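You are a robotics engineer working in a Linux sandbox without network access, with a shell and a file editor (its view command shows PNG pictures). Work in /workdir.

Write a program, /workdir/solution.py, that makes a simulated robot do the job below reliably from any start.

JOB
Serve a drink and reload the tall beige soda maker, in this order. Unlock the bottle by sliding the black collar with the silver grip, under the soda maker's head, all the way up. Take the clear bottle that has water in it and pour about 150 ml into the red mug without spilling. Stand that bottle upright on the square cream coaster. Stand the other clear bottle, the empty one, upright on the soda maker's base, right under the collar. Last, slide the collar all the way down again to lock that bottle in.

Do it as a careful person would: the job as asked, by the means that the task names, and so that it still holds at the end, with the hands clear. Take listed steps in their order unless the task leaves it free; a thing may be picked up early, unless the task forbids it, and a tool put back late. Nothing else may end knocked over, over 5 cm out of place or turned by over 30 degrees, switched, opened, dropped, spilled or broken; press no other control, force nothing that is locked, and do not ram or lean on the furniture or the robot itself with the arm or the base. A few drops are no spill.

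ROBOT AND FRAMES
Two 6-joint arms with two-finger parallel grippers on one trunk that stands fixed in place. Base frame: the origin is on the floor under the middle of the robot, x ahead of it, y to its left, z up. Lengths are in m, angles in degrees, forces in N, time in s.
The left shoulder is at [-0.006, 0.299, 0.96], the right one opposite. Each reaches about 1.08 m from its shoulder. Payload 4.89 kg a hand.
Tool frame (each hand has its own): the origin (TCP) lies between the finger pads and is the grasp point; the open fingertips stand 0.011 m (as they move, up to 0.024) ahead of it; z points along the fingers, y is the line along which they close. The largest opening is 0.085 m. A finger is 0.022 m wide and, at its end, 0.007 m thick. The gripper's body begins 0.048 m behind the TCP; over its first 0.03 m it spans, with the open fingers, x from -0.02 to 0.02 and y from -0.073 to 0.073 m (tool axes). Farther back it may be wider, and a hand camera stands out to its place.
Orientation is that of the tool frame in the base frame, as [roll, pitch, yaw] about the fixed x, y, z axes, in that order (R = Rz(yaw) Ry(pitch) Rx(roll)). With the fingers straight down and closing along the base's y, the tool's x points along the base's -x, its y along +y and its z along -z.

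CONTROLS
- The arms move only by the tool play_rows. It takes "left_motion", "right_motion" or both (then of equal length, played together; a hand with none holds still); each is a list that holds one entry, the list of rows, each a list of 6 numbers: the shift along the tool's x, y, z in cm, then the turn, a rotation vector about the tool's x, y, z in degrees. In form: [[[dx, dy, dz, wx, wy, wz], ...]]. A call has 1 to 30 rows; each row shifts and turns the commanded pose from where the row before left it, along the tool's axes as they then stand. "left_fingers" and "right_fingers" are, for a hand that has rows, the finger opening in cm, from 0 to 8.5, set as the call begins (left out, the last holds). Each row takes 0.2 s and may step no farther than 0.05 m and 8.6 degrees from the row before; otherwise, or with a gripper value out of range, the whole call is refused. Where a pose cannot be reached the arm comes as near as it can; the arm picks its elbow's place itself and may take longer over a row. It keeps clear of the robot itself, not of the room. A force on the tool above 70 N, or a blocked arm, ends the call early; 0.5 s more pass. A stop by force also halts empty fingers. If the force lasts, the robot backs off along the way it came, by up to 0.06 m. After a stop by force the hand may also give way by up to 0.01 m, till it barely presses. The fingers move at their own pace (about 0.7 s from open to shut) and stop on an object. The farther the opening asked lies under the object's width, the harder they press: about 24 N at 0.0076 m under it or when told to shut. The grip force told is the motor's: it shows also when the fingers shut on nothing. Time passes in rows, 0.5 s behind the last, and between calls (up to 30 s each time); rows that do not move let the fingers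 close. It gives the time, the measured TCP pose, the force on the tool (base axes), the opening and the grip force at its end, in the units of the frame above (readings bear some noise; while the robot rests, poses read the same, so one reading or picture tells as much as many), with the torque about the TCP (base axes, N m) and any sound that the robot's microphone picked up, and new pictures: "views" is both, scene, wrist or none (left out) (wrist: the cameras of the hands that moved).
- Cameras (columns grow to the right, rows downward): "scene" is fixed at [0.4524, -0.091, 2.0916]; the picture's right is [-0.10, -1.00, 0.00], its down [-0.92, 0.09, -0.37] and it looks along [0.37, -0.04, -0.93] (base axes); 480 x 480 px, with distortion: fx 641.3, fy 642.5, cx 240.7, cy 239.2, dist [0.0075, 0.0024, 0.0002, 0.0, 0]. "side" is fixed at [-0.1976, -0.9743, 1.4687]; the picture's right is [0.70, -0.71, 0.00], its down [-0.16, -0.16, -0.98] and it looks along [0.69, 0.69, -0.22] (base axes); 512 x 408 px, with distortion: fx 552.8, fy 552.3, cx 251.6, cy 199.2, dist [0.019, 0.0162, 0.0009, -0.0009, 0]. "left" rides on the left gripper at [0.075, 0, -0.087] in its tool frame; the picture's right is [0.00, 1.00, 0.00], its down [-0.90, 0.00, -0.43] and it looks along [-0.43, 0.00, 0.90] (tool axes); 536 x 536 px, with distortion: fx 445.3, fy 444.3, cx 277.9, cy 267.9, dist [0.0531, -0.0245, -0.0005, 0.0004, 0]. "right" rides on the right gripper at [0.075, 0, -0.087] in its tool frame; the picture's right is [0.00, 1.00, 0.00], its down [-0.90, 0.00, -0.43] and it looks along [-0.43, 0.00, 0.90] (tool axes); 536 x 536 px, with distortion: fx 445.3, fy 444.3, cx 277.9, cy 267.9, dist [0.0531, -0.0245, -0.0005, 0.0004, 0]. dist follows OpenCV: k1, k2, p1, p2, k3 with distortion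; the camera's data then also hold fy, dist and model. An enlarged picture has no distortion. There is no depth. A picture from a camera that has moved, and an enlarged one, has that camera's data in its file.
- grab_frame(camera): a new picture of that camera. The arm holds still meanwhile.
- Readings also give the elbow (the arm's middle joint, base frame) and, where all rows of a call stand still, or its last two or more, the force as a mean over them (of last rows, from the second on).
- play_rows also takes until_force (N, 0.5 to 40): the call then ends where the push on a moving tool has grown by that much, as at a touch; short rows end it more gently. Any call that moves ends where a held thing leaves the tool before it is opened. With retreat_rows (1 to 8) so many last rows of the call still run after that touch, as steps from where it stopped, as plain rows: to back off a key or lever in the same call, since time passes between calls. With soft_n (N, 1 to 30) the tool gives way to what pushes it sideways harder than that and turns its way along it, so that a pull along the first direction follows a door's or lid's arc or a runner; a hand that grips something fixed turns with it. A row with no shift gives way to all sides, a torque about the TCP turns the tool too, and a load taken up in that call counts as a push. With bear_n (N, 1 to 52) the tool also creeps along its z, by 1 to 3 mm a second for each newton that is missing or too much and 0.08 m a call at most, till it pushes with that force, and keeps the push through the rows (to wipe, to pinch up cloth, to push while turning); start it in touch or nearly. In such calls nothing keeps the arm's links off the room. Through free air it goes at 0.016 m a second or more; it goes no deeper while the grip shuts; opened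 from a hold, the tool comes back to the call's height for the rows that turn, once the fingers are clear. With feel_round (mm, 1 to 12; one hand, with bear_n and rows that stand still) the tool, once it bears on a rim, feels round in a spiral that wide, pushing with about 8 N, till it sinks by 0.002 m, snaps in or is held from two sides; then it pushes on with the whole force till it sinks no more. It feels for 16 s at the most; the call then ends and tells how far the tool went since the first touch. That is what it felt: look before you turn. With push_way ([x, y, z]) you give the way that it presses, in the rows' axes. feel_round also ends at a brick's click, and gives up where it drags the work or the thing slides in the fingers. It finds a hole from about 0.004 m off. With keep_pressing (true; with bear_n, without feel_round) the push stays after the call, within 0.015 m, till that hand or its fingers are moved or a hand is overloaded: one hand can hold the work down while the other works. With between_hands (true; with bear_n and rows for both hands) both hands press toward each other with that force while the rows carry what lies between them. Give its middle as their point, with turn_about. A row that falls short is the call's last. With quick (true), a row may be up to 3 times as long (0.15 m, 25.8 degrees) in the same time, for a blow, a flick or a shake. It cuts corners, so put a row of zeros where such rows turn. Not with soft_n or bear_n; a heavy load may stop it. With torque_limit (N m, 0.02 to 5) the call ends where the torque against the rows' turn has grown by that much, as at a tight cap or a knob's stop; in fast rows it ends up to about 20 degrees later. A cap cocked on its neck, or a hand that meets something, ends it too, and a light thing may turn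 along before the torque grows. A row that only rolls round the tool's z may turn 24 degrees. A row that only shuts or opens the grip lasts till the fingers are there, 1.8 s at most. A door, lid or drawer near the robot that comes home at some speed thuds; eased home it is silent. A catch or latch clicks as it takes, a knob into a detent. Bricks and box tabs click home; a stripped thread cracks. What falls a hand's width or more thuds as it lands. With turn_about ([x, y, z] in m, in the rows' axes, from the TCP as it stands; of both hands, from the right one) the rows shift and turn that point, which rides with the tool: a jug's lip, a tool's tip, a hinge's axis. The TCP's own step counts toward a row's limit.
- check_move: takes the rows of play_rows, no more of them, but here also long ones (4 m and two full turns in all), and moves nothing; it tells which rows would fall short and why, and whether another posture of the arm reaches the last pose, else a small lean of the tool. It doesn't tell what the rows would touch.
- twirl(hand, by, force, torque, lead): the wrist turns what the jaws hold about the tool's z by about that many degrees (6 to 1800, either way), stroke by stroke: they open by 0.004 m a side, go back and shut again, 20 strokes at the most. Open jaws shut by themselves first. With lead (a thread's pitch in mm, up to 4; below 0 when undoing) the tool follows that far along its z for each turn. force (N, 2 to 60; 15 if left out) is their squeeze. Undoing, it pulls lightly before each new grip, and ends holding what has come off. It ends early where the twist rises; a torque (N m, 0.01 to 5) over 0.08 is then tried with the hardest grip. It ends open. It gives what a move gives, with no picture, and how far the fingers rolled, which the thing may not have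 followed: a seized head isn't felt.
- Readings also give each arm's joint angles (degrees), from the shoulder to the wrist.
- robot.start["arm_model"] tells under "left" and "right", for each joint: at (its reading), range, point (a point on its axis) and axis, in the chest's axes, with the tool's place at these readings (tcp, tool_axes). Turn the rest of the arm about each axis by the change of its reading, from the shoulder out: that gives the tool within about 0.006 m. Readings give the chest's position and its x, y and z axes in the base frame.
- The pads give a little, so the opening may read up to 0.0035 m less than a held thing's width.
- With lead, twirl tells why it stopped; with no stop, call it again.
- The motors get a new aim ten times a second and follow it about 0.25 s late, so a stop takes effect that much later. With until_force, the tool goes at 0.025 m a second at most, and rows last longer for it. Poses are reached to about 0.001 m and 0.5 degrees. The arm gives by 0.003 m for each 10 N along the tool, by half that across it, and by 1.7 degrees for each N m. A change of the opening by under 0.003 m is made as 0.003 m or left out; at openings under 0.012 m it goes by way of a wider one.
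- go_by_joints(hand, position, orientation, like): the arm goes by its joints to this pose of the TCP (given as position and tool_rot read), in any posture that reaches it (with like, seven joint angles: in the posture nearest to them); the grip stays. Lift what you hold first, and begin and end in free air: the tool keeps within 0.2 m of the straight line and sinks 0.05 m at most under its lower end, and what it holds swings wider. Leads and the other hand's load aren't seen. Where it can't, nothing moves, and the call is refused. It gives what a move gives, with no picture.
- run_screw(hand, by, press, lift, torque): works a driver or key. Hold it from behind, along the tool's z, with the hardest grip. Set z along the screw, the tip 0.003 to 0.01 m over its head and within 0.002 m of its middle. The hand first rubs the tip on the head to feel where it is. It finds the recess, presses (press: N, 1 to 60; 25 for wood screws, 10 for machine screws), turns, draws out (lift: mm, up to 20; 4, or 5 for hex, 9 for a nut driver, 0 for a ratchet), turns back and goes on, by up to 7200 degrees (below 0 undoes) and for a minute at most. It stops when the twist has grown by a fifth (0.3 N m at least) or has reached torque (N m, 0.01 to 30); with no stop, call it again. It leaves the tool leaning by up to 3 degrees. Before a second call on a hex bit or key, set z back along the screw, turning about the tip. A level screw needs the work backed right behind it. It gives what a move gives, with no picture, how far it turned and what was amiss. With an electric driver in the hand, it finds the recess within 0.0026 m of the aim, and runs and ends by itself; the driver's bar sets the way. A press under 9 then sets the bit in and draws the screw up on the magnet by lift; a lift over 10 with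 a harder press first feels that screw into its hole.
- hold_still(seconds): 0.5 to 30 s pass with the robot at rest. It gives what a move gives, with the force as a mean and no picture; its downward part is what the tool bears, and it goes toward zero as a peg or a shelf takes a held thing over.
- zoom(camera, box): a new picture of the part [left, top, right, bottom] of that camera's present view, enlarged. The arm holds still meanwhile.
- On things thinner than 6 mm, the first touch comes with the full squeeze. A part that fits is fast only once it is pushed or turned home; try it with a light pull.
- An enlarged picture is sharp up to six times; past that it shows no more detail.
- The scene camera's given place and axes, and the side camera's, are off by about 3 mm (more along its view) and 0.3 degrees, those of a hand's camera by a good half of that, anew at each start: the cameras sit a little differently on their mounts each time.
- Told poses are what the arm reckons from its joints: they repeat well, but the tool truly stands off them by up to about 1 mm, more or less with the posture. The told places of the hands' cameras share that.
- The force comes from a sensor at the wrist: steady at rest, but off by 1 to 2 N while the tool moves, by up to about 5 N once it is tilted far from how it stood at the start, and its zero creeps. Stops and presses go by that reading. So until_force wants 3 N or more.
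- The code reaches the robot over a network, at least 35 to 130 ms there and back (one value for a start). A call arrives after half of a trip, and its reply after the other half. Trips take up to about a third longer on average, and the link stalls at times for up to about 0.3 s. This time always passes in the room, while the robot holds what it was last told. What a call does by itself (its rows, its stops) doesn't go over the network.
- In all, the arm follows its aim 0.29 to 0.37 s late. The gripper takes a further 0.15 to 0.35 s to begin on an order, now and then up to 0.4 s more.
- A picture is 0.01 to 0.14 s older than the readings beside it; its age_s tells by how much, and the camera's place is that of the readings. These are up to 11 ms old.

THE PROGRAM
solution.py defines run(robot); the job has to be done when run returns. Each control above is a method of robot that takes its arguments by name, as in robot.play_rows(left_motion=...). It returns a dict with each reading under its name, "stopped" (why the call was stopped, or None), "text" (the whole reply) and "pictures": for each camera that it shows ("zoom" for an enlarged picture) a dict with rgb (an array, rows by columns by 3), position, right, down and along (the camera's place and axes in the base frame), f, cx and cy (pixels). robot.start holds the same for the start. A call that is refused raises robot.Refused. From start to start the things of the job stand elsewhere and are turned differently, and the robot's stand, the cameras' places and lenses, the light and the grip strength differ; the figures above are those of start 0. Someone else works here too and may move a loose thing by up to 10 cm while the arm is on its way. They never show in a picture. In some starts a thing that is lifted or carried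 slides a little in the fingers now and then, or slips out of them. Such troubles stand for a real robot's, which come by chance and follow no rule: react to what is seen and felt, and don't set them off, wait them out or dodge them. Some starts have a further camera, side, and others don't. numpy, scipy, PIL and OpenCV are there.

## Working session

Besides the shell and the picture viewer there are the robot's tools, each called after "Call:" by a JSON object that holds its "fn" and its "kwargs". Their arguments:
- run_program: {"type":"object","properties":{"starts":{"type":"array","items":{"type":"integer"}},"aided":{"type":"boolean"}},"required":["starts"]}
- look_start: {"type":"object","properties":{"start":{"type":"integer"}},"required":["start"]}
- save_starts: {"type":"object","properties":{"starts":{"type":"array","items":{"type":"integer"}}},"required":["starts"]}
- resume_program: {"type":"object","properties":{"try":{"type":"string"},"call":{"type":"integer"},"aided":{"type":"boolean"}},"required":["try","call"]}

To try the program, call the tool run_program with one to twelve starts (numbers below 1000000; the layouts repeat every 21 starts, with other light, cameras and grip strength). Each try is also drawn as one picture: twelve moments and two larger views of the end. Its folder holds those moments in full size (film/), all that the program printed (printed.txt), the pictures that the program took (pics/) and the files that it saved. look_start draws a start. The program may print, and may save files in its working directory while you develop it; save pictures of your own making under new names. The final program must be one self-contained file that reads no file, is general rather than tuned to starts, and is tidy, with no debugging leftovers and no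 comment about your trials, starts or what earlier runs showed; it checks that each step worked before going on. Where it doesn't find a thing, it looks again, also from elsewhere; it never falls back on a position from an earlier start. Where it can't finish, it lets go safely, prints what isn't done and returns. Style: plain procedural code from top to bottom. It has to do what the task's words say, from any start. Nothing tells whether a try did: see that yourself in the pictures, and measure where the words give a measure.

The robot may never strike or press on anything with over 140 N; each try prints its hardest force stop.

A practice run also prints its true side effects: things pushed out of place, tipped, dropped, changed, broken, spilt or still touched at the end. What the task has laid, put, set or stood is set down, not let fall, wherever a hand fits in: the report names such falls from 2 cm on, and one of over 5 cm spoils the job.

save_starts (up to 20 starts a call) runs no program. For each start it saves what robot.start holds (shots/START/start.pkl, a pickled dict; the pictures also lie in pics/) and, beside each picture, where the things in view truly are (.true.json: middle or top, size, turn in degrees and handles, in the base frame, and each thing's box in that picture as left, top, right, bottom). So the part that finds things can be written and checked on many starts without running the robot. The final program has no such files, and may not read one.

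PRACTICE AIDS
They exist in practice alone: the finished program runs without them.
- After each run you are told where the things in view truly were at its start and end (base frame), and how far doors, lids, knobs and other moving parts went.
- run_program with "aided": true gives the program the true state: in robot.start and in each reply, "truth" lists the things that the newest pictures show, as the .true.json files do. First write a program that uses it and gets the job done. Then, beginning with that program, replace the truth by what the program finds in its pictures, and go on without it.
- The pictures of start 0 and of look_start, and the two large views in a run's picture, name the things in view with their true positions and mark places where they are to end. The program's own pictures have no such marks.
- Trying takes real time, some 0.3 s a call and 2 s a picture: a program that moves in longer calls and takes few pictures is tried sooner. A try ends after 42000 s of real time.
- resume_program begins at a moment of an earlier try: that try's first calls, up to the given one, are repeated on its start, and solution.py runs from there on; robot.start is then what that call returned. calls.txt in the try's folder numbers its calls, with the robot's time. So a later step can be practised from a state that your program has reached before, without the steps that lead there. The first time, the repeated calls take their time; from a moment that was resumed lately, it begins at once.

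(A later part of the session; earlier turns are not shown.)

```bash
cd /workdir/dev; wc -l p1.py p2.py p3.py dbg.py; cat build.sh; cat p1.py
```

```text
  431 p1.py
  224 p2.py
  578 p3.py
   70 dbg.py
 1303 total
#!/bin/bash
cd /workdir/dev
if [ "$1" = final ]; then cat p1.py p2.py p3.py | grep -v -e '#DBG' -e 'r = \\$' > ../solution.py; else cat p1.py p2.py p3.py dbg.py > ../solution.py; fi
cat p1.py p2.py p3.py dbg.py > sol.py
python -c "import ast;ast.parse(open('/workdir/solution.py').read())"
"""Serve a drink from the soda maker's bottle and reload the maker with the empty one.

Things are found by fitting their outlines to the camera pictures, and every move is
checked against a simple model of what stands on the counter. All that is known about the
robot and the things is kept in one dict, `job`. A pose is a pair (position, axes).
"""
import heapq
import itertools
import time
import warnings

import cv2
import numpy as np
from scipy.spatial.transform import Rotation

# Heights over the floor (m).
COUNTER = 0.900
COASTER_TOP = 0.905
SEAT_TOP = 0.920
GRIP_DOWN = 1.164           # the collar's silver grip, locked
COLLAR_TRAVEL = 0.046

# The bottle: outer radius by height over its foot, and the inside (m).
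PROFILE = ([0.0, 0.15, 0.2, 0.223], [0.04, 0.04, 0.018, 0.018])
WALL = 0.002
FLOOR = 0.004
LIP = (0.018, 0.223)
ML_PER_M = 1e6 * np.pi * (PROFILE[1][0] - WALL) ** 2
SERVING = 150.0             # ml

UP = np.array([0.0, 0.0, 1.0])
OTHER = {'left': 'right', 'right': 'left'}
# An arm is (hand, wrist): its wrist joint lies over the tool, or under it, which reaches farther.
OVER, UNDER = 1, -1
CAMERA_ROLL = {OVER: 0, UNDER: 180}
PARK = {OVER: np.array([0.47, 0.185, 1.38]), UNDER: np.array([0.52, 0.185, 1.42])}      # the left hand's
OPEN = 0.085
STAND_OFF = 0.08
LIFT = 0.028


# ---------------------------------------------------------------- geometry

def turn(axis, degrees):
    return Rotation.from_rotvec(np.asarray(axis, float) * np.radians(degrees)).as_matrix()


def ahead(heading):
    return np.array([np.cos(np.radians(heading)), np.sin(np.radians(heading)), 0.0])


def heading_of(direction):
    return np.degrees(np.arctan2(direction[1], direction[0]))


def tool_axes(heading, pitch=0, roll=0):
    """Fingers along the heading and pitched down; without roll the camera is on top."""
    level = np.array([[0.0, 0.0, 1.0], [0.0, -1.0, 0.0], [1.0, 0.0, 0.0]])
    return turn(UP, heading) @ turn([0, 1, 0], pitch) @ level @ turn(UP, roll)


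def shifted(pose, by):
    return pose[0] + by, pose[1]


def rings(*circles, step=10):
    """Points on level circles, each given as (radius, height)."""
    a = np.radians(np.arange(0, 360, step))
    return np.vstack([np.c_[r * np.cos(a), r * np.sin(a), z + 0 * a] for r, z in circles])


def grid(xs, ys, zs):
    return np.stack(np.meshgrid(xs, ys, zs, indexing='ij'), -1).reshape(-1, 3).astype(float)


def between(a, b, shares):
    """Positions and axes at these shares of the straight way from pose a to pose b."""
    spin = Rotation.from_matrix(a[1].T @ b[1]).as_rotvec()
    return (a[0] + np.outer(shares, b[0] - a[0]),
            a[1] @ Rotation.from_rotvec(np.outer(shares, spin)).as_matrix())


def steps_between(a, b, metres, degrees):
    angle = np.degrees(np.arccos(np.clip((np.trace(a[1].T @ b[1]) - 1) / 2, -1, 1)))
    return int(max(1, np.ceil(np.linalg.norm(b[0] - a[0]) / metres), np.ceil(angle / degrees)))


def side_hold(wrist, height, pitch, depth):
    """Pose, in the tool frame, of a bottle gripped this high over its foot and short of its axis."""
    axes = tool_axes(0, pitch, CAMERA_ROLL[wrist]).T
    return axes @ np.array([depth, 0.0, -height]), axes


def hand_for(hold, foot, axes):
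    """The hand's pose that gives a held bottle this foot and these axes."""
    tool = axes @ hold[1].T
    return foot - tool @ hold[0], tool


def grip_height(hold):
    return -(hold[1].T @ hold[0])[2]


def watching(arm, target, offset=(0, 0, 0)):
    """A pose out of the way, from which the hand's camera faces the target."""
    hand, wrist = arm
    outward = 1 if hand == 'left' else -1
    place = (PARK[wrist] + offset) * [1, outward, 1]
    sight = target - place - ([-0.05, 0, 0.1] if wrist == OVER else [-0.1, 0, 0.05])
    heading = outward * np.clip(outward * heading_of(sight), -45, 18)
    pitch = np.degrees(np.arctan2(-sight[2], np.hypot(*sight[:2]))) - 21 * wrist
    return place, tool_axes(heading, np.clip(pitch, 0, 22 if wrist == OVER else 75), CAMERA_ROLL[wrist])


def resting(arm):
    return watching(arm, np.array([0.9, 0.0 if arm[0] == 'left' else -0.22, 1.05]))


# ---------------------------------------------------------------- room to move

def arm_balls(arm, places, axes, opening):
    """Balls (centres, radii) that cover hand and forearm, and the reach to spare at each pose."""
    finger = opening / 2 + 0.006
    knuckle = 0.042 + 0.14 * opening
    balls = [(0, s * y, z, r) for s in (1, -1) for y, z, r in (
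        (finger, 0.006, 0.011), (finger, -0.008, 0.011), (finger + 0.003, -0.023, 0.012),
        (knuckle, -0.048, 0.021), (knuckle - 0.002, -0.075, 0.022))]
    balls = np.array(balls + [
        (0, 0, -0.08, 0.03), (0, 0, -0.115, 0.041), (0, 0, -0.155, 0.043), (0, 0, -0.2, 0.047),
        (0, 0, -0.242, 0.052), (-0.04, 0, -0.1, 0.025), (0.05, 0, -0.11, 0.025),
        (0.081, 0.008, -0.1, 0.024), (0.081, -0.008, -0.1, 0.024)])
    centres = places[:, None] + balls[:, :3] @ axes.transpose(0, 2, 1)

    mirror = np.array([1.0, 1.0 if arm[0] == 'right' else -1.0, 1.0])
    base = np.array([0.06, -0.42, 0.96])
    upper, fore, offset = 0.425, 0.392, 0.134
    along = axes[:, :, 2] * mirror
    wrist = places * mirror - 0.242 * along - base
    out = np.hypot(wrist[:, 0], wrist[:, 1])
    pan = np.arctan2(wrist[:, 1], wrist[:, 0]) - np.arcsin(offset / np.maximum(out, offset))
    forward = np.c_[np.cos(pan), np.sin(pan), 0 * pan]
    inward = np.c_[-np.sin(pan), np.cos(pan), 0 * pan]
    rise = arm[1] * np.cross(along, inward)
    bend = np.linalg.norm(rise, axis=1)
    joint = wrist + 0.1 * rise / np.maximum(bend, 1e-6)[:, None]
    end = joint - offset * inward
    span = np.linalg.norm(end, axis=1)
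    lift = np.arctan2(end[:, 2], (end * forward).sum(1)) + np.arccos(
        np.clip((upper ** 2 + span ** 2 - fore ** 2) / (2 * upper * span), -1, 1))
    elbow = upper * (np.cos(lift)[:, None] * forward + np.outer(np.sin(lift), UP))
    links = [joint, (joint + end) / 2] + [end + k * (elbow - end) for k in np.arange(0, 1, 0.18)]
    links = (np.stack(links, 1) + base) * mirror
    nod = (np.arctan2(((end - elbow) * forward).sum(1), (end - elbow)[:, 2])
           - np.arctan2(rise[:, 2], -(rise * forward).sum(1)))
    spare = np.min([upper + fore - 0.008 - span, out - 0.2, 0.2 * (bend - 0.3),
                    0.5 * (along * forward).sum(1), 0.3 * ((along * inward).sum(1) + 0.8),
                    0.2 * (nod + np.radians(64))], axis=0)
    return (np.concatenate([centres, links], 1),
            np.r_[balls[:, 3], np.full(links.shape[1], 0.055)], spare)


def arm_of(job, hand):
    return hand, job['wrist'][hand]


def balls_at(job, arm, pose):
    centres, radii, _ = arm_balls(arm, pose[0][None], pose[1][None], job['opening'][arm[0]])
    return zip(centres[0], radii)


def obstacles(job, hand, without=(), other=None):
    """Upright boxes with round corners: x, y, half length, half width, radius, bottom, top.

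    The other arm counts as resting, unless it is given as (arm, pose).
    """
    def post(place, radius, top, bottom=COUNTER):
        return [place[0], place[1], 0, 0, radius, bottom, top]

    x, y = job['maker'][:2]
    grip = GRIP_DOWN + job['raised']
    boxes = [[1.0, 0, 0.4, 2, 0, 0, COUNTER], [1.7, 0, 0.5, 2, 0, 0, 3], [0, 1.25, 2, 0.5, 0, 0, 3],
             [x + 0.045, y, 0.11, 0.055, 0.005, COUNTER, SEAT_TOP],
             [x + 0.105, y, 0.035, 0.035, 0.01, COUNTER, 1.3],
             [x + 0.0125, y, 0.0425, 0.033, 0.015, 1.232, 1.312],
             post(job['mug'], 0.041, 0.986),
             post(job['mug'] + 0.058 * ahead(job['handle']), 0.022, 0.973),
             post(job['coaster'], 0.06, COASTER_TOP)]
    if 'collar' not in without:
        boxes += [post((x, y), 0.024, 1.24, grip - 0.02),
                  [x - 0.03, y, 0.028, 0.03, 0.005, grip - 0.005, grip + 0.005]]
    for name in {'full', 'empty'} - set(without) - {job['held']}:
        boxes += [post(job[name], radius, job[name][2] + top)
                  for radius, top in ((0.04, 0.165), (0.033, 0.185), (0.024, 0.2), (0.018, 0.224))]
    if 'jug' in job:
        boxes += [post(job['jug'], 0.055, 1.032), post(job['jug'], 0.095, 1.02, 0.92)]
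    if 'press' in job:
        x, y = job['press'][:2]
        boxes += [post((x, y), 0.053, 1.052), [x + 0.005, y, 0.125, 0.08, 0, COUNTER, 0.917],
                  [x - 0.03, y - 0.125, 0.045, 0, 0.042, COUNTER, 0.942],
                  [x + 0.06, y, 0.08, 0, 0.04, 1.1, 1.4], [x + 0.1, y, 0.03, 0.03, 0, COUNTER, 1.2]]
    other = other or (arm_of(job, OTHER[hand]), resting(arm_of(job, OTHER[hand])))
    boxes += [post(c, r + 0.025, c[2] + r + 0.025, c[2] - r - 0.025) for c, r in balls_at(job, *other)]
    return np.array(boxes)


# Points on a held bottle, with room under it in case it slides.
SKIN = rings(*[(np.interp(z, *PROFILE), z)
               for z in (-0.012, 0.04, 0.08, 0.12, 0.15, 0.175, 0.2, 0.223)], step=30)


def risk(arm, way, boxes, hold=None, opening=OPEN, leaving=False):
    """How near a way through poses comes to things and to the arm's limits; inf if it fails.

    A hand that is leaving a tight place may be as near to things as it is at first.
    """
    parts = [between(a, b, np.linspace(0, 1, steps_between(a, b, 0.015, 6) + 1))
             for a, b in zip(way, way[1:])]
    places, axes = (np.concatenate(part) for part in zip(*parts))
    centres, radii, spare = arm_balls(arm, places, axes, opening)
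    if spare.min() < (min(0, spare[0]) if leaving else 0):
        return np.inf
    if hold is not None:
        skin = places[:, None] + (SKIN @ hold[1].T + hold[0]) @ axes.transpose(0, 2, 1)
        centres, radii = np.concatenate([centres, skin], 1), np.r_[radii, np.zeros(len(SKIN))]
    x, y, z = centres.astype(np.float32).transpose(2, 0, 1)[..., None]
    bx, by, length, width, radius, bottom, top = boxes.astype(np.float32).T
    beside = np.hypot(np.maximum(abs(x - bx) - length, 0), np.maximum(abs(y - by) - width, 0)) - radius
    over = np.maximum(z - top, bottom - z)
    gaps = np.hypot(np.maximum(beside, 0), np.maximum(over, 0)) + np.minimum(np.maximum(beside, over), 0)
    gaps = (gaps - radii[:, None]).min(1)
    if (gaps < (np.minimum(0.002, gaps[0] - 0.0005) if leaving else 0.002)).any():
        return np.inf
    return float(np.exp(-np.r_[gaps.min(0), spare.min() + 0.01].clip(0) / 0.01).sum())


def route(arm, start, goal, boxes, hold=None, opening=OPEN):
    """A short, roomy way from start to goal, by poses behind and over both; None without one."""
    nodes = [start, goal]
    for pose in (start, goal):
        backs = [0 * UP] + [-far * ahead(heading_of(pose[1][:, 2]) + side)
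                            for far in (0.05, 0.13) for side in (0, 40, -40, 80, -80)]
        lifts = {0.0, 0.04, max(0.0, 1.15 - pose[0][2]), max(0.0, 1.29 - pose[0][2])}
        nodes += [shifted(pose, back + lift * UP) for back in backs for lift in sorted(lifts)
                  if lift or back.any()]
    places = np.array([node[0] for node in nodes])
    length = np.linalg.norm(places[:, None] - places, axis=2) + 0.06
    rest = np.r_[length[0, 1], 0, length[2:, 1]]
    queue, done = [(0.0, 0.0, True, [0])], set()
    while queue:
        _, cost, checked, path = heapq.heappop(queue)
        node = path[-1]
        if node in done:
            continue
        if not checked:
            cost += 1.5 * risk(arm, [nodes[i] for i in path[-2:]], boxes, hold, opening, len(path) == 2)
            if np.isfinite(cost):
                heapq.heappush(queue, (cost + rest[node], cost, True, path))
            continue
        if node == 1:
            return [nodes[i] for i in path[1:]]
        done.add(node)
        for i in set(range(len(nodes))) - done:
            total = cost + length[node, i]
            heapq.heappush(queue, (total + rest[i], total, False, path + [i]))
    return None


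# ---------------------------------------------------------------- ways to work

HEADINGS = np.arange(-90, 91, 7.5)
# Grips on a bottle: (cost, arm, hold).
GRIPS = [(cost, (hand, wrist), side_hold(wrist, height, pitch, depth))
         for hand in OTHER for cost, wrist, height, pitch, depth in (
             (0.0, OVER, 0.11, 0, 0.002), (0.1, OVER, 0.13, 0, 0.002), (0.15, OVER, 0.125, 15, 0.004),
             (0.3, UNDER, 0.135, 30, 0.003), (0.3, UNDER, 0.13, 20, 0.003), (4.0, UNDER, 0.21, 45, 0.0))]


def collar_way(job, heading, pitch, roll, raised):
    """Up to the collar's grip, along with it to that height, and away."""
    axes = tool_axes(heading, pitch, roll)
    grip = job['maker'] + [-0.058, 0, GRIP_DOWN - COUNTER] - 0.012 * axes[:, 2]
    start, end = (grip + job['raised'] * UP, axes), (grip + raised * UP, axes)
    return [shifted(start, -0.06 * ahead(heading)), start, end, shifted(end, -0.06 * ahead(heading))]


def steadying_way(job, heading, pitch, side):
    """The shut hand's way to just over a front corner of the maker's base."""
    axes = tool_axes(heading, pitch, CAMERA_ROLL[UNDER])
    corner = job['maker'] + [-0.053, 0.038 * side, SEAT_TOP - COUNTER]
    pose = (corner + 0.008 * UP - axes @ [0.011, 0, 0.024], axes)
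    return [shifted(pose, 0.02 * UP - 0.03 * ahead(heading)), pose]


def grasp_way(foot, heading, hold):
    """The open hand's way up to a standing bottle."""
    pose = hand_for(hold, foot, turn(UP, heading))
    return [shifted(pose, -STAND_OFF * ahead(heading)), pose]


def setting_way(job, foot, heading, hold):
    """A held bottle's way to just over its place: from in front on the maker, else from above."""
    pose = hand_for(hold, foot + LIFT * UP, turn(UP, heading))
    on_maker = np.linalg.norm((foot - job['maker'])[:2]) < 0.05
    return [shifted(pose, -0.1 * ahead(heading) if on_maker else 0.03 * UP), pose]


def pouring_way(job, heading, side, hold, tilts):
    """Poses that tip the bottle to one side with its lip close over the mug."""
    way = []
    for tilt in tilts:
        axes = turn(ahead(heading), side * tilt) @ turn(UP, heading)
        back = np.interp(tilt, [0, 30, 60, 76], [0.08, 0.04, 0.014, 0.011])
        height = np.interp(tilt, [0, 30, 60, 70, 76], [0.335, 0.27, 0.165, 0.12, 0.102])
        lip = job['mug'] + back * ahead(heading + 90 * side) + height * UP
        way.append(hand_for(hold, lip - axes @ [0, -side * LIP[0], LIP[1]], axes))
    return way


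def ranked(choices):
    return sorted((choice for choice in choices if np.isfinite(choice[0])), key=lambda choice: choice[0])


def steadying_choices(job, hand, other):
    """Ways to hold the maker down beside the other arm, best first: (cost, way)."""
    boxes = obstacles(job, hand, other=other)
    ways = [steadying_way(job, *choice) for choice in itertools.product(HEADINGS[::2], (42, 55, 70), (1, -1))]
    return ranked((risk((hand, UNDER), way, boxes, opening=0.0), way) for way in ways)


def collar_choices(job, raised):
    """Ways to slide the collar, upward with room to hold the maker down: (cost, arm, heading, pitch, roll)."""
    choices = []
    for arm in itertools.product(OTHER, (OVER, UNDER)):
        boxes = obstacles(job, arm[0], ['collar'])
        for heading, pitch, roll in itertools.product(np.arange(-30, 31, 15), (0, 15, 25), (90, -90)):
            way = collar_way(job, heading, pitch, roll, raised)
            cost = risk(arm, way[:2], boxes, opening=0.024) + risk(arm, way[1:], boxes, opening=0.016)
            if raised and np.isfinite(cost):
                holding = steadying_choices(job, OTHER[arm[0]], (arm, way[1]))
                cost += holding[0][0] if holding else 10.0
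            cost += abs(heading) / 150 + pitch / 100 + (arm[1] == UNDER)
            choices.append((cost, arm, heading, pitch, roll))
    return ranked(choices)


def standing_choices(job, name, foot, arm, hold):
    """Ways to take a bottle up from this place or to stand it there: (cost, heading)."""
    boxes = obstacles(job, arm[0], [name])
    return ranked((risk(arm, grasp_way(foot, heading, hold), boxes) + abs(heading) / 1000
                   + risk(arm, setting_way(job, foot, heading, hold), boxes, hold), heading)
                  for heading in HEADINGS)


def pouring_choices(job, arm, hold):
    """Ways to pour: (cost, heading, side)."""
    boxes = obstacles(job, arm[0], ['full'])
    return ranked((risk(arm, pouring_way(job, heading, side, hold, (0, 30, 60, 70, 76, 94)), boxes, hold)
                   + abs(heading) / 1000, heading, side) for heading in HEADINGS for side in (1, -1))


def grip_costs(job, name, foot):
    """For each grip, the cost of standing the bottle at this place, or of pouring for None."""
    costs = []
    for _, arm, hold in GRIPS:
        if foot is None:
            choices = pouring_choices(job, arm, hold) if arm[1] == OVER else []
        else:
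            choices = standing_choices(job, name, foot, arm, hold)
        costs.append(choices[0][0] if choices else np.inf)
    return np.array(costs)


def free_spots(job, name):
    """The roomiest places for a bottle on the front of the counter, within reach of both hands."""
    boxes = obstacles(job, 'left', [name])
    boxes = boxes[(boxes[:, 6] > COUNTER) & (boxes[:, 5] < 1.2)]
    spots = grid(np.arange(0.69, 0.87, 0.02), np.arange(-0.3, 0.13, 0.02), [COUNTER])
    beyond = np.maximum(abs(spots[:, None, :2] - boxes[:, :2]) - boxes[:, 2:4], 0)
    room = (np.linalg.norm(beyond, axis=2) - boxes[:, 4]).min(1)
    chosen = []
    for i in np.argsort(-room):
        if room[i] > 0.055 and all(np.linalg.norm(spots[i] - spot) > 0.06 for spot in chosen):
            chosen.append(spots[i])
    return chosen[:6]


def uses_of(job, name):
    """What a bottle still has to do: None for the pouring, then the place where it is to stand."""
    if name == 'empty':
        return [job['maker'] + (SEAT_TOP - COUNTER) * UP]
    return [None] * (not job['served']) + [job['coaster'] + (COASTER_TOP - COUNTER) * UP]


def grip_plans(job, name, uses, start):
    """Grips for a bottle's uses, best first, given each one's cost so far: (cost, grip, spot).

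    A spot is where to stand the bottle first and take it anew, if the grip serves badly as it is.
    """
    own = np.array([grip[0] for grip in GRIPS])
    steps = [grip_costs(job, name, use) for use in uses]
    spots = free_spots(job, name) if (start + sum(steps)).min() > 3.0 else []
    stops = [grip_costs(job, name, spot) for spot in spots]
    rest = 0
    for step in reversed(steps):
        ways = np.array([step + rest] + [stop + 0.5 + (own + stop + step + rest).min() for stop in stops])
        rest = ways.min(0)
    return ranked((cost, grip, ([None] + spots)[way])
                  for grip, (cost, way) in enumerate(zip(start + rest, ways.argmin(0))))


def taking_plans(job, name, uses):
    return grip_plans(job, name, uses, [grip[0] for grip in GRIPS] + grip_costs(job, name, job[name]))


def spot_aside(job):
    """Where to stand the empty bottle beforehand if the full one will shut it in; else None."""
    def cost(state, name):
        choices = taking_plans(state, name, uses_of(state, name))
        return choices[0][0] if choices else np.inf

    def total(spot):
        now = dict(job, empty=spot)
        return cost(now, 'full') + cost(dict(now, full=uses_of(job, 'full')[-1]), 'empty')

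    staying = total(job['empty'])
    if staying < 7.0:
        return None
    start = grip_costs(job, 'empty', job['empty'])
    choices = ranked(((start + grip_costs(job, 'empty', spot)).min() + total(spot), spot)
                     for spot in free_spots(job, 'empty')[:4])
    return choices[0][1] if choices and choices[0][0] < staying else None
```

```bash
cd /workdir/dev; cat p2.py
```

```text
# ---------------------------------------------------------------- seeing

# A model is a list of convex parts: (points, tests, parts that hide its outline). A test weighs
# how log red, green and blue change from outside the outline to at least some depth (m) inside.
GLASS = [((-3.0, 0.0, 0.0), 0.0), ((-9.0, 4.5, 4.5), 0.012)]
DARK = [((-0.5, -0.5, -0.5), 0.0)]
PALE = [((-2.5, 0.0, 2.5), 0.005), ((0.0, 0.0, 2.0), 0.0)]
GREY = [((-3.0, 3.0, 0.0), 0.0)]
RED = [((3.0, -3.0, 0.0), 0.0), ((5.0, -7.5, 2.5), 0.005)]

BODY = rings((0.036, 0.0), (0.04, 0.012), (0.04, 0.15), (0.018, 0.2))
NECK = rings((0.018, 0.2), (0.018, 0.223))
BOTTLE = [(BODY, GLASS, [NECK]), (NECK, GLASS, [BODY])]
COLLAR = [(rings((0.024, 0.245), (0.024, 0.279)), DARK, [])]
GAS_KEY = [(rings((0.02, 0.4), (0.02, 0.41)) + [0.015, 0, 0], DARK, [])]
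MUG_BODY = rings((0.036, 0.0), (0.04, 0.01), (0.04, 0.085))
MODELS = {
    'mug': [(rings((0.0365, 0.085)), GREY, []), (MUG_BODY, RED, [rings((0.043, 0.085))])],
    'coaster': [(grid([-0.045, 0.045], [-0.045, 0.045], [0.0, 0.005]), PALE, [])],
    'press': [(rings((0.05, 0.148)), [((-2.5, 0.0, 2.5), 0.0)], [])],
    'jug': [(rings((0.044, 0.13)), PALE, []), (rings((0.044, 0.13), (0.05, 0.03), (0.045, 0.0)), PALE, [])],
    'full': BOTTLE, 'empty': BOTTLE}
ENOUGH = {'maker': 0.7, 'mug': 0.5, 'coaster': 0.6, 'press': 0.9, 'jug': 0.35, 'full': 0.5, 'empty': 0.5}
BALL = rings((0.5, -0.87), (0.87, -0.5), (1.0, 0.0), (0.87, 0.5), (0.5, 0.87), step=30)


def project(picture, points):
    rays = points - picture['position']
    depth = np.maximum(rays @ picture['along'], 0.005)
    x, y = rays @ picture['right'] / depth, rays @ picture['down'] / depth
    k1, k2, p1, p2, k3 = picture.get('dist', np.zeros(5))
    r = np.minimum(x * x + y * y, 1.0)
    bulge = 1 + r * (k1 + r * (k2 + r * k3))
    x, y = x * bulge + 2 * p1 * x * y + p2 * (r + 2 * x * x), y * bulge + p1 * (r + 2 * y * y) + 2 * p2 * x * y
    return np.stack([picture['cx'] + picture['f'] * x,
                     picture['cy'] + picture.get('fy', picture['f']) * y], -1).astype(np.float32)


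def prepare(job, picture):
    """Add the log colours to a picture, blanked where the arms are in the way."""
    picture = {key: value if np.isscalar(value) else np.asarray(value)
               for key, value in picture.items() if value is not None}
    picture['log'] = cv2.GaussianBlur(np.log(picture['rgb'].astype(np.float32) + 6), (0, 0), 1.0)
    hidden = np.zeros(picture['rgb'].shape[:2], np.uint8)
    for hand in OTHER:
        for centre, radius in balls_at(job, arm_of(job, hand), job['pose'][hand]):
            if (centre - picture['position']) @ picture['along'] > radius + 0.02:
                shell = centre + radius * BALL
                cv2.fillConvexPoly(hidden, cv2.convexHull(project(picture, shell)).astype(np.int32), 1)
    picture['log'][hidden > 0] = np.nan
    return picture


def colours(picture, pixels):
    return cv2.remap(picture['log'], pixels.astype(np.float32), None, cv2.INTER_LINEAR,
                     borderValue=(np.nan,) * 3)


def outside(picture, points, part):
    """Which of the points show outside a convex part."""
    hull = cv2.convexHull(project(picture, part))
    return np.array([cv2.pointPolygonTest(hull, (float(u), float(v)), True) < 0.5
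                     for u, v in project(picture, points)])


def outline(picture, part, count):
    """Points evenly along a convex part's outline, and the outward direction in the picture at each."""
    pixels = project(picture, part)
    hull = cv2.convexHull(pixels, returnPoints=False).ravel()
    hull = np.r_[hull, hull[0]]
    edges = np.diff(pixels[hull], axis=0)
    lengths = np.maximum(np.linalg.norm(edges, axis=1), 1e-6)
    ends = np.r_[0, np.cumsum(lengths)]
    marks = (np.arange(count) + 0.5) * ends[-1] / count
    i = np.searchsorted(ends, marks) - 1
    share = ((marks - ends[i]) / lengths[i])[:, None]
    return (part[hull[i]] * (1 - share) + part[hull[i + 1]] * share,
            np.c_[edges[i, 1], -edges[i, 0]] / lengths[i, None])


def match(picture, model, place, shifts, gap, axes=np.eye(3), marks=72):
    """How well the model's outline shows, up to 1, at each shift from a place."""
    total, count = np.zeros(len(shifts)), 1e-6
    for part, tests, covers in model:
        points, normals = outline(picture, part @ axes.T + place, marks)
        scale = picture['f'] / np.linalg.norm(points.mean(0) - picture['position'])
        for cover in covers:
            keep = outside(picture, points, cover @ axes.T + place)
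            points, normals = points[keep], normals[keep]
            if not keep.any():
                break
        else:
            pixels = project(picture, points + shifts[:, None])
            around = colours(picture, pixels + max(1.3, gap * scale) * normals)
            steps = [(colours(picture, pixels - max(1.3, max(gap, depth) * scale) * normals) - around)
                     @ np.float32(weights) for weights, depth in tests]
            total += np.nansum(np.tanh(np.min(steps, axis=0)), axis=1)
            count += len(points)
    return total / count


def square(radius, step):
    marks = np.arange(-radius, radius + 1e-9, step)
    return grid(marks, marks, [0.0])


def refine(pictures, model, place, axes=np.eye(3)):
    """Where the model fits best close to a place; near pictures count most."""
    for radius, step, gap in ((0.009, 0.0015, 0.003), (0.003, 0.0003, 0.0012)):
        shifts = square(radius, step)
        fit = sum(match(picture, model, place, shifts, gap, axes)
                  / np.linalg.norm(picture['position'] - place) for picture in pictures)
        place = place + shifts[fit.argmax()]
    return place


def model_of(job, name):
    if name == 'maker':
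        return [(part + job['raised'] * UP, tests, covers) for part, tests, covers in COLLAR] + GAS_KEY
    return MODELS[name]


def search(job, name, pictures, tiles):
    """The place on these 10 cm tiles where a thing shows best: (score, place, axes)."""
    model, shifts = model_of(job, name), square(0.05, 0.005)
    last = job.get(name, np.full(3, np.inf))
    taken = [job[other] for other in ('maker', 'full', 'empty')
             if other in job and other != job['held'] and np.linalg.norm((job[other] - last)[:2]) > 0.03]
    best = (-np.inf, None, None)
    for tile, angle in itertools.product(tiles, range(0, 90, 10) if name == 'coaster' else [0]):
        axes, places = turn(UP, angle), tile + shifts
        scores = sum(match(picture, model, tile, shifts, 0.005, axes) for picture in pictures)
        scores += 0.15 * (np.linalg.norm(places - last, axis=1) < 0.015)
        for place in taken:
            scores[np.linalg.norm((places - place)[:, :2], axis=1) < 0.06] = -1
        if scores.max() > best[0]:
            best = (scores.max(), places[scores.argmax()], axes)
    return best


def sightings_in(pictures, model, place, axes):
    """Where each picture puts a thing near a place, and with what weight, by the camera's spot."""
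    sightings = {}
    for picture in pictures:
        seen = refine([picture], model, place, axes)
        score = match(picture, model, seen, np.zeros((1, 3)), 0.005, axes)[0]
        if score > 0.25:
            sight = seen - picture['position']
            errors = np.array([0.004, 0.004] if np.linalg.norm(sight) > 1.0 else [0.0055, 0.002])
            frame = turn(UP, heading_of(sight))[:2, :2] / (errors * max(1, 0.5 / score))
            sightings[tuple(np.round(picture['position'] / 0.08))] = (seen[:2], frame @ frame.T)
    return sightings


def fused(sightings):
    """The place that fits the sightings best, and its covariance."""
    spread = np.linalg.inv(sum(weight for _, weight in sightings.values()))
    return spread @ sum(weight @ seen for seen, weight in sightings.values()), spread


def agree(sightings, others):
    (a, spread_a), (b, spread_b) = fused(sightings), fused(others)
    return (a - b) @ np.linalg.solve(spread_a + spread_b, a - b) < 12


def handle_heading(pictures, mug):
    """The side of the mug on which its red handle shows."""
    bar = grid([0.062, 0.073], [0.0], [0.03, 0.045, 0.06, 0.068])
    headings = np.arange(0, 360, 7.5)
    scores = np.zeros(len(headings))
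    for picture, (i, heading) in itertools.product(pictures, enumerate(headings)):
        points = bar @ turn(UP, heading).T + mug
        redness = colours(picture, project(picture, points)[None])[0] @ [1.0, -1.5, 0.5]
        scores[i] += np.nansum(np.tanh(4 * (redness - 0.5)) * outside(picture, points, MUG_BODY + mug))
    return headings[scores.argmax()]


def held_pose(job):
    place, axes = job['pose'][job['working']]
    return place + axes @ job['hold'][0], axes @ job['hold'][1]


def slide_seen(job, pictures):
    """How far the held bottle's outline lies under where it should be."""
    foot, axes = held_pose(job)
    tests = [((-5.0, 0.0, 0.0), 0.0), ((-9.0, 4.5, 4.5), 0.005)]
    model = [(part, tests, covers) for part, _, covers in BOTTLE]
    depths, slides = np.arange(-0.004, 0.0061, 0.002), np.arange(-0.006, 0.0401, 0.002)
    shifts = grid(depths, np.arange(-0.003, 0.0031, 0.0015), -slides) @ axes.T
    fit = -1000 * depths[:, None] ** 2
    for hand, picture in zip(OTHER, pictures):
        weight, gap = (1.0, 0.0008) if hand == job['working'] else (0.5, 0.002)
        scores = match(picture, model, foot, shifts, gap, axes, 160)
        fit = fit + weight * scores.reshape(len(depths), -1, len(slides)).max(1)
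    return slides[fit.max(0).argmax()]


def water_in(picture, foot, volumes):
    """Which of these volumes (ml) an upright bottle holds, by the dark rim of its water; and the score."""
    levels = FLOOR + volumes / ML_PER_M
    sight = heading_of(foot - picture['position'])
    far = 0.0365 * np.array([ahead(sight + angle) for angle in range(-60, 61, 4)])
    scores = 0
    for arc, under, over, weights in ((far, -0.0035, -0.0011, (3, 3, 2)), (far, -0.0011, 0.0013, (-8, 0, 8)),
                                      (-far, -0.0007, 0.001, (3, 3, 2))):
        lower, upper = (colours(picture, project(picture, foot + arc + np.multiply.outer(levels + lift, UP)[:, None]))
                        for lift in (under, over))
        scores = scores + np.nansum(np.tanh((lower - upper) @ weights), axis=1) / len(arc)
    dbg_scores(volumes, scores)  #DBG
    return volumes[scores.argmax()], scores.max()


def tilt_that_keeps(volume):
    """The tilt at which the bottle keeps just so many millilitres."""
    cell = 0.002
    across = np.arange(-0.04, 0.04, cell) + cell / 2
    x, y, z = grid(across, across, np.arange(FLOOR, LIP[1], cell) + cell / 2).T
    inside = np.hypot(x, y) < np.interp(z, *PROFILE) - WALL
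    tilts = np.radians(np.arange(100, 50, -1.0))
    kept = [((LIP[1] - z[inside]) * np.cos(tilt) > (LIP[0] - WALL - x[inside]) * np.sin(tilt)).sum()
            for tilt in tilts]
    return np.degrees(np.interp(volume, np.array(kept) * cell ** 3 * 1e6, tilts))
```

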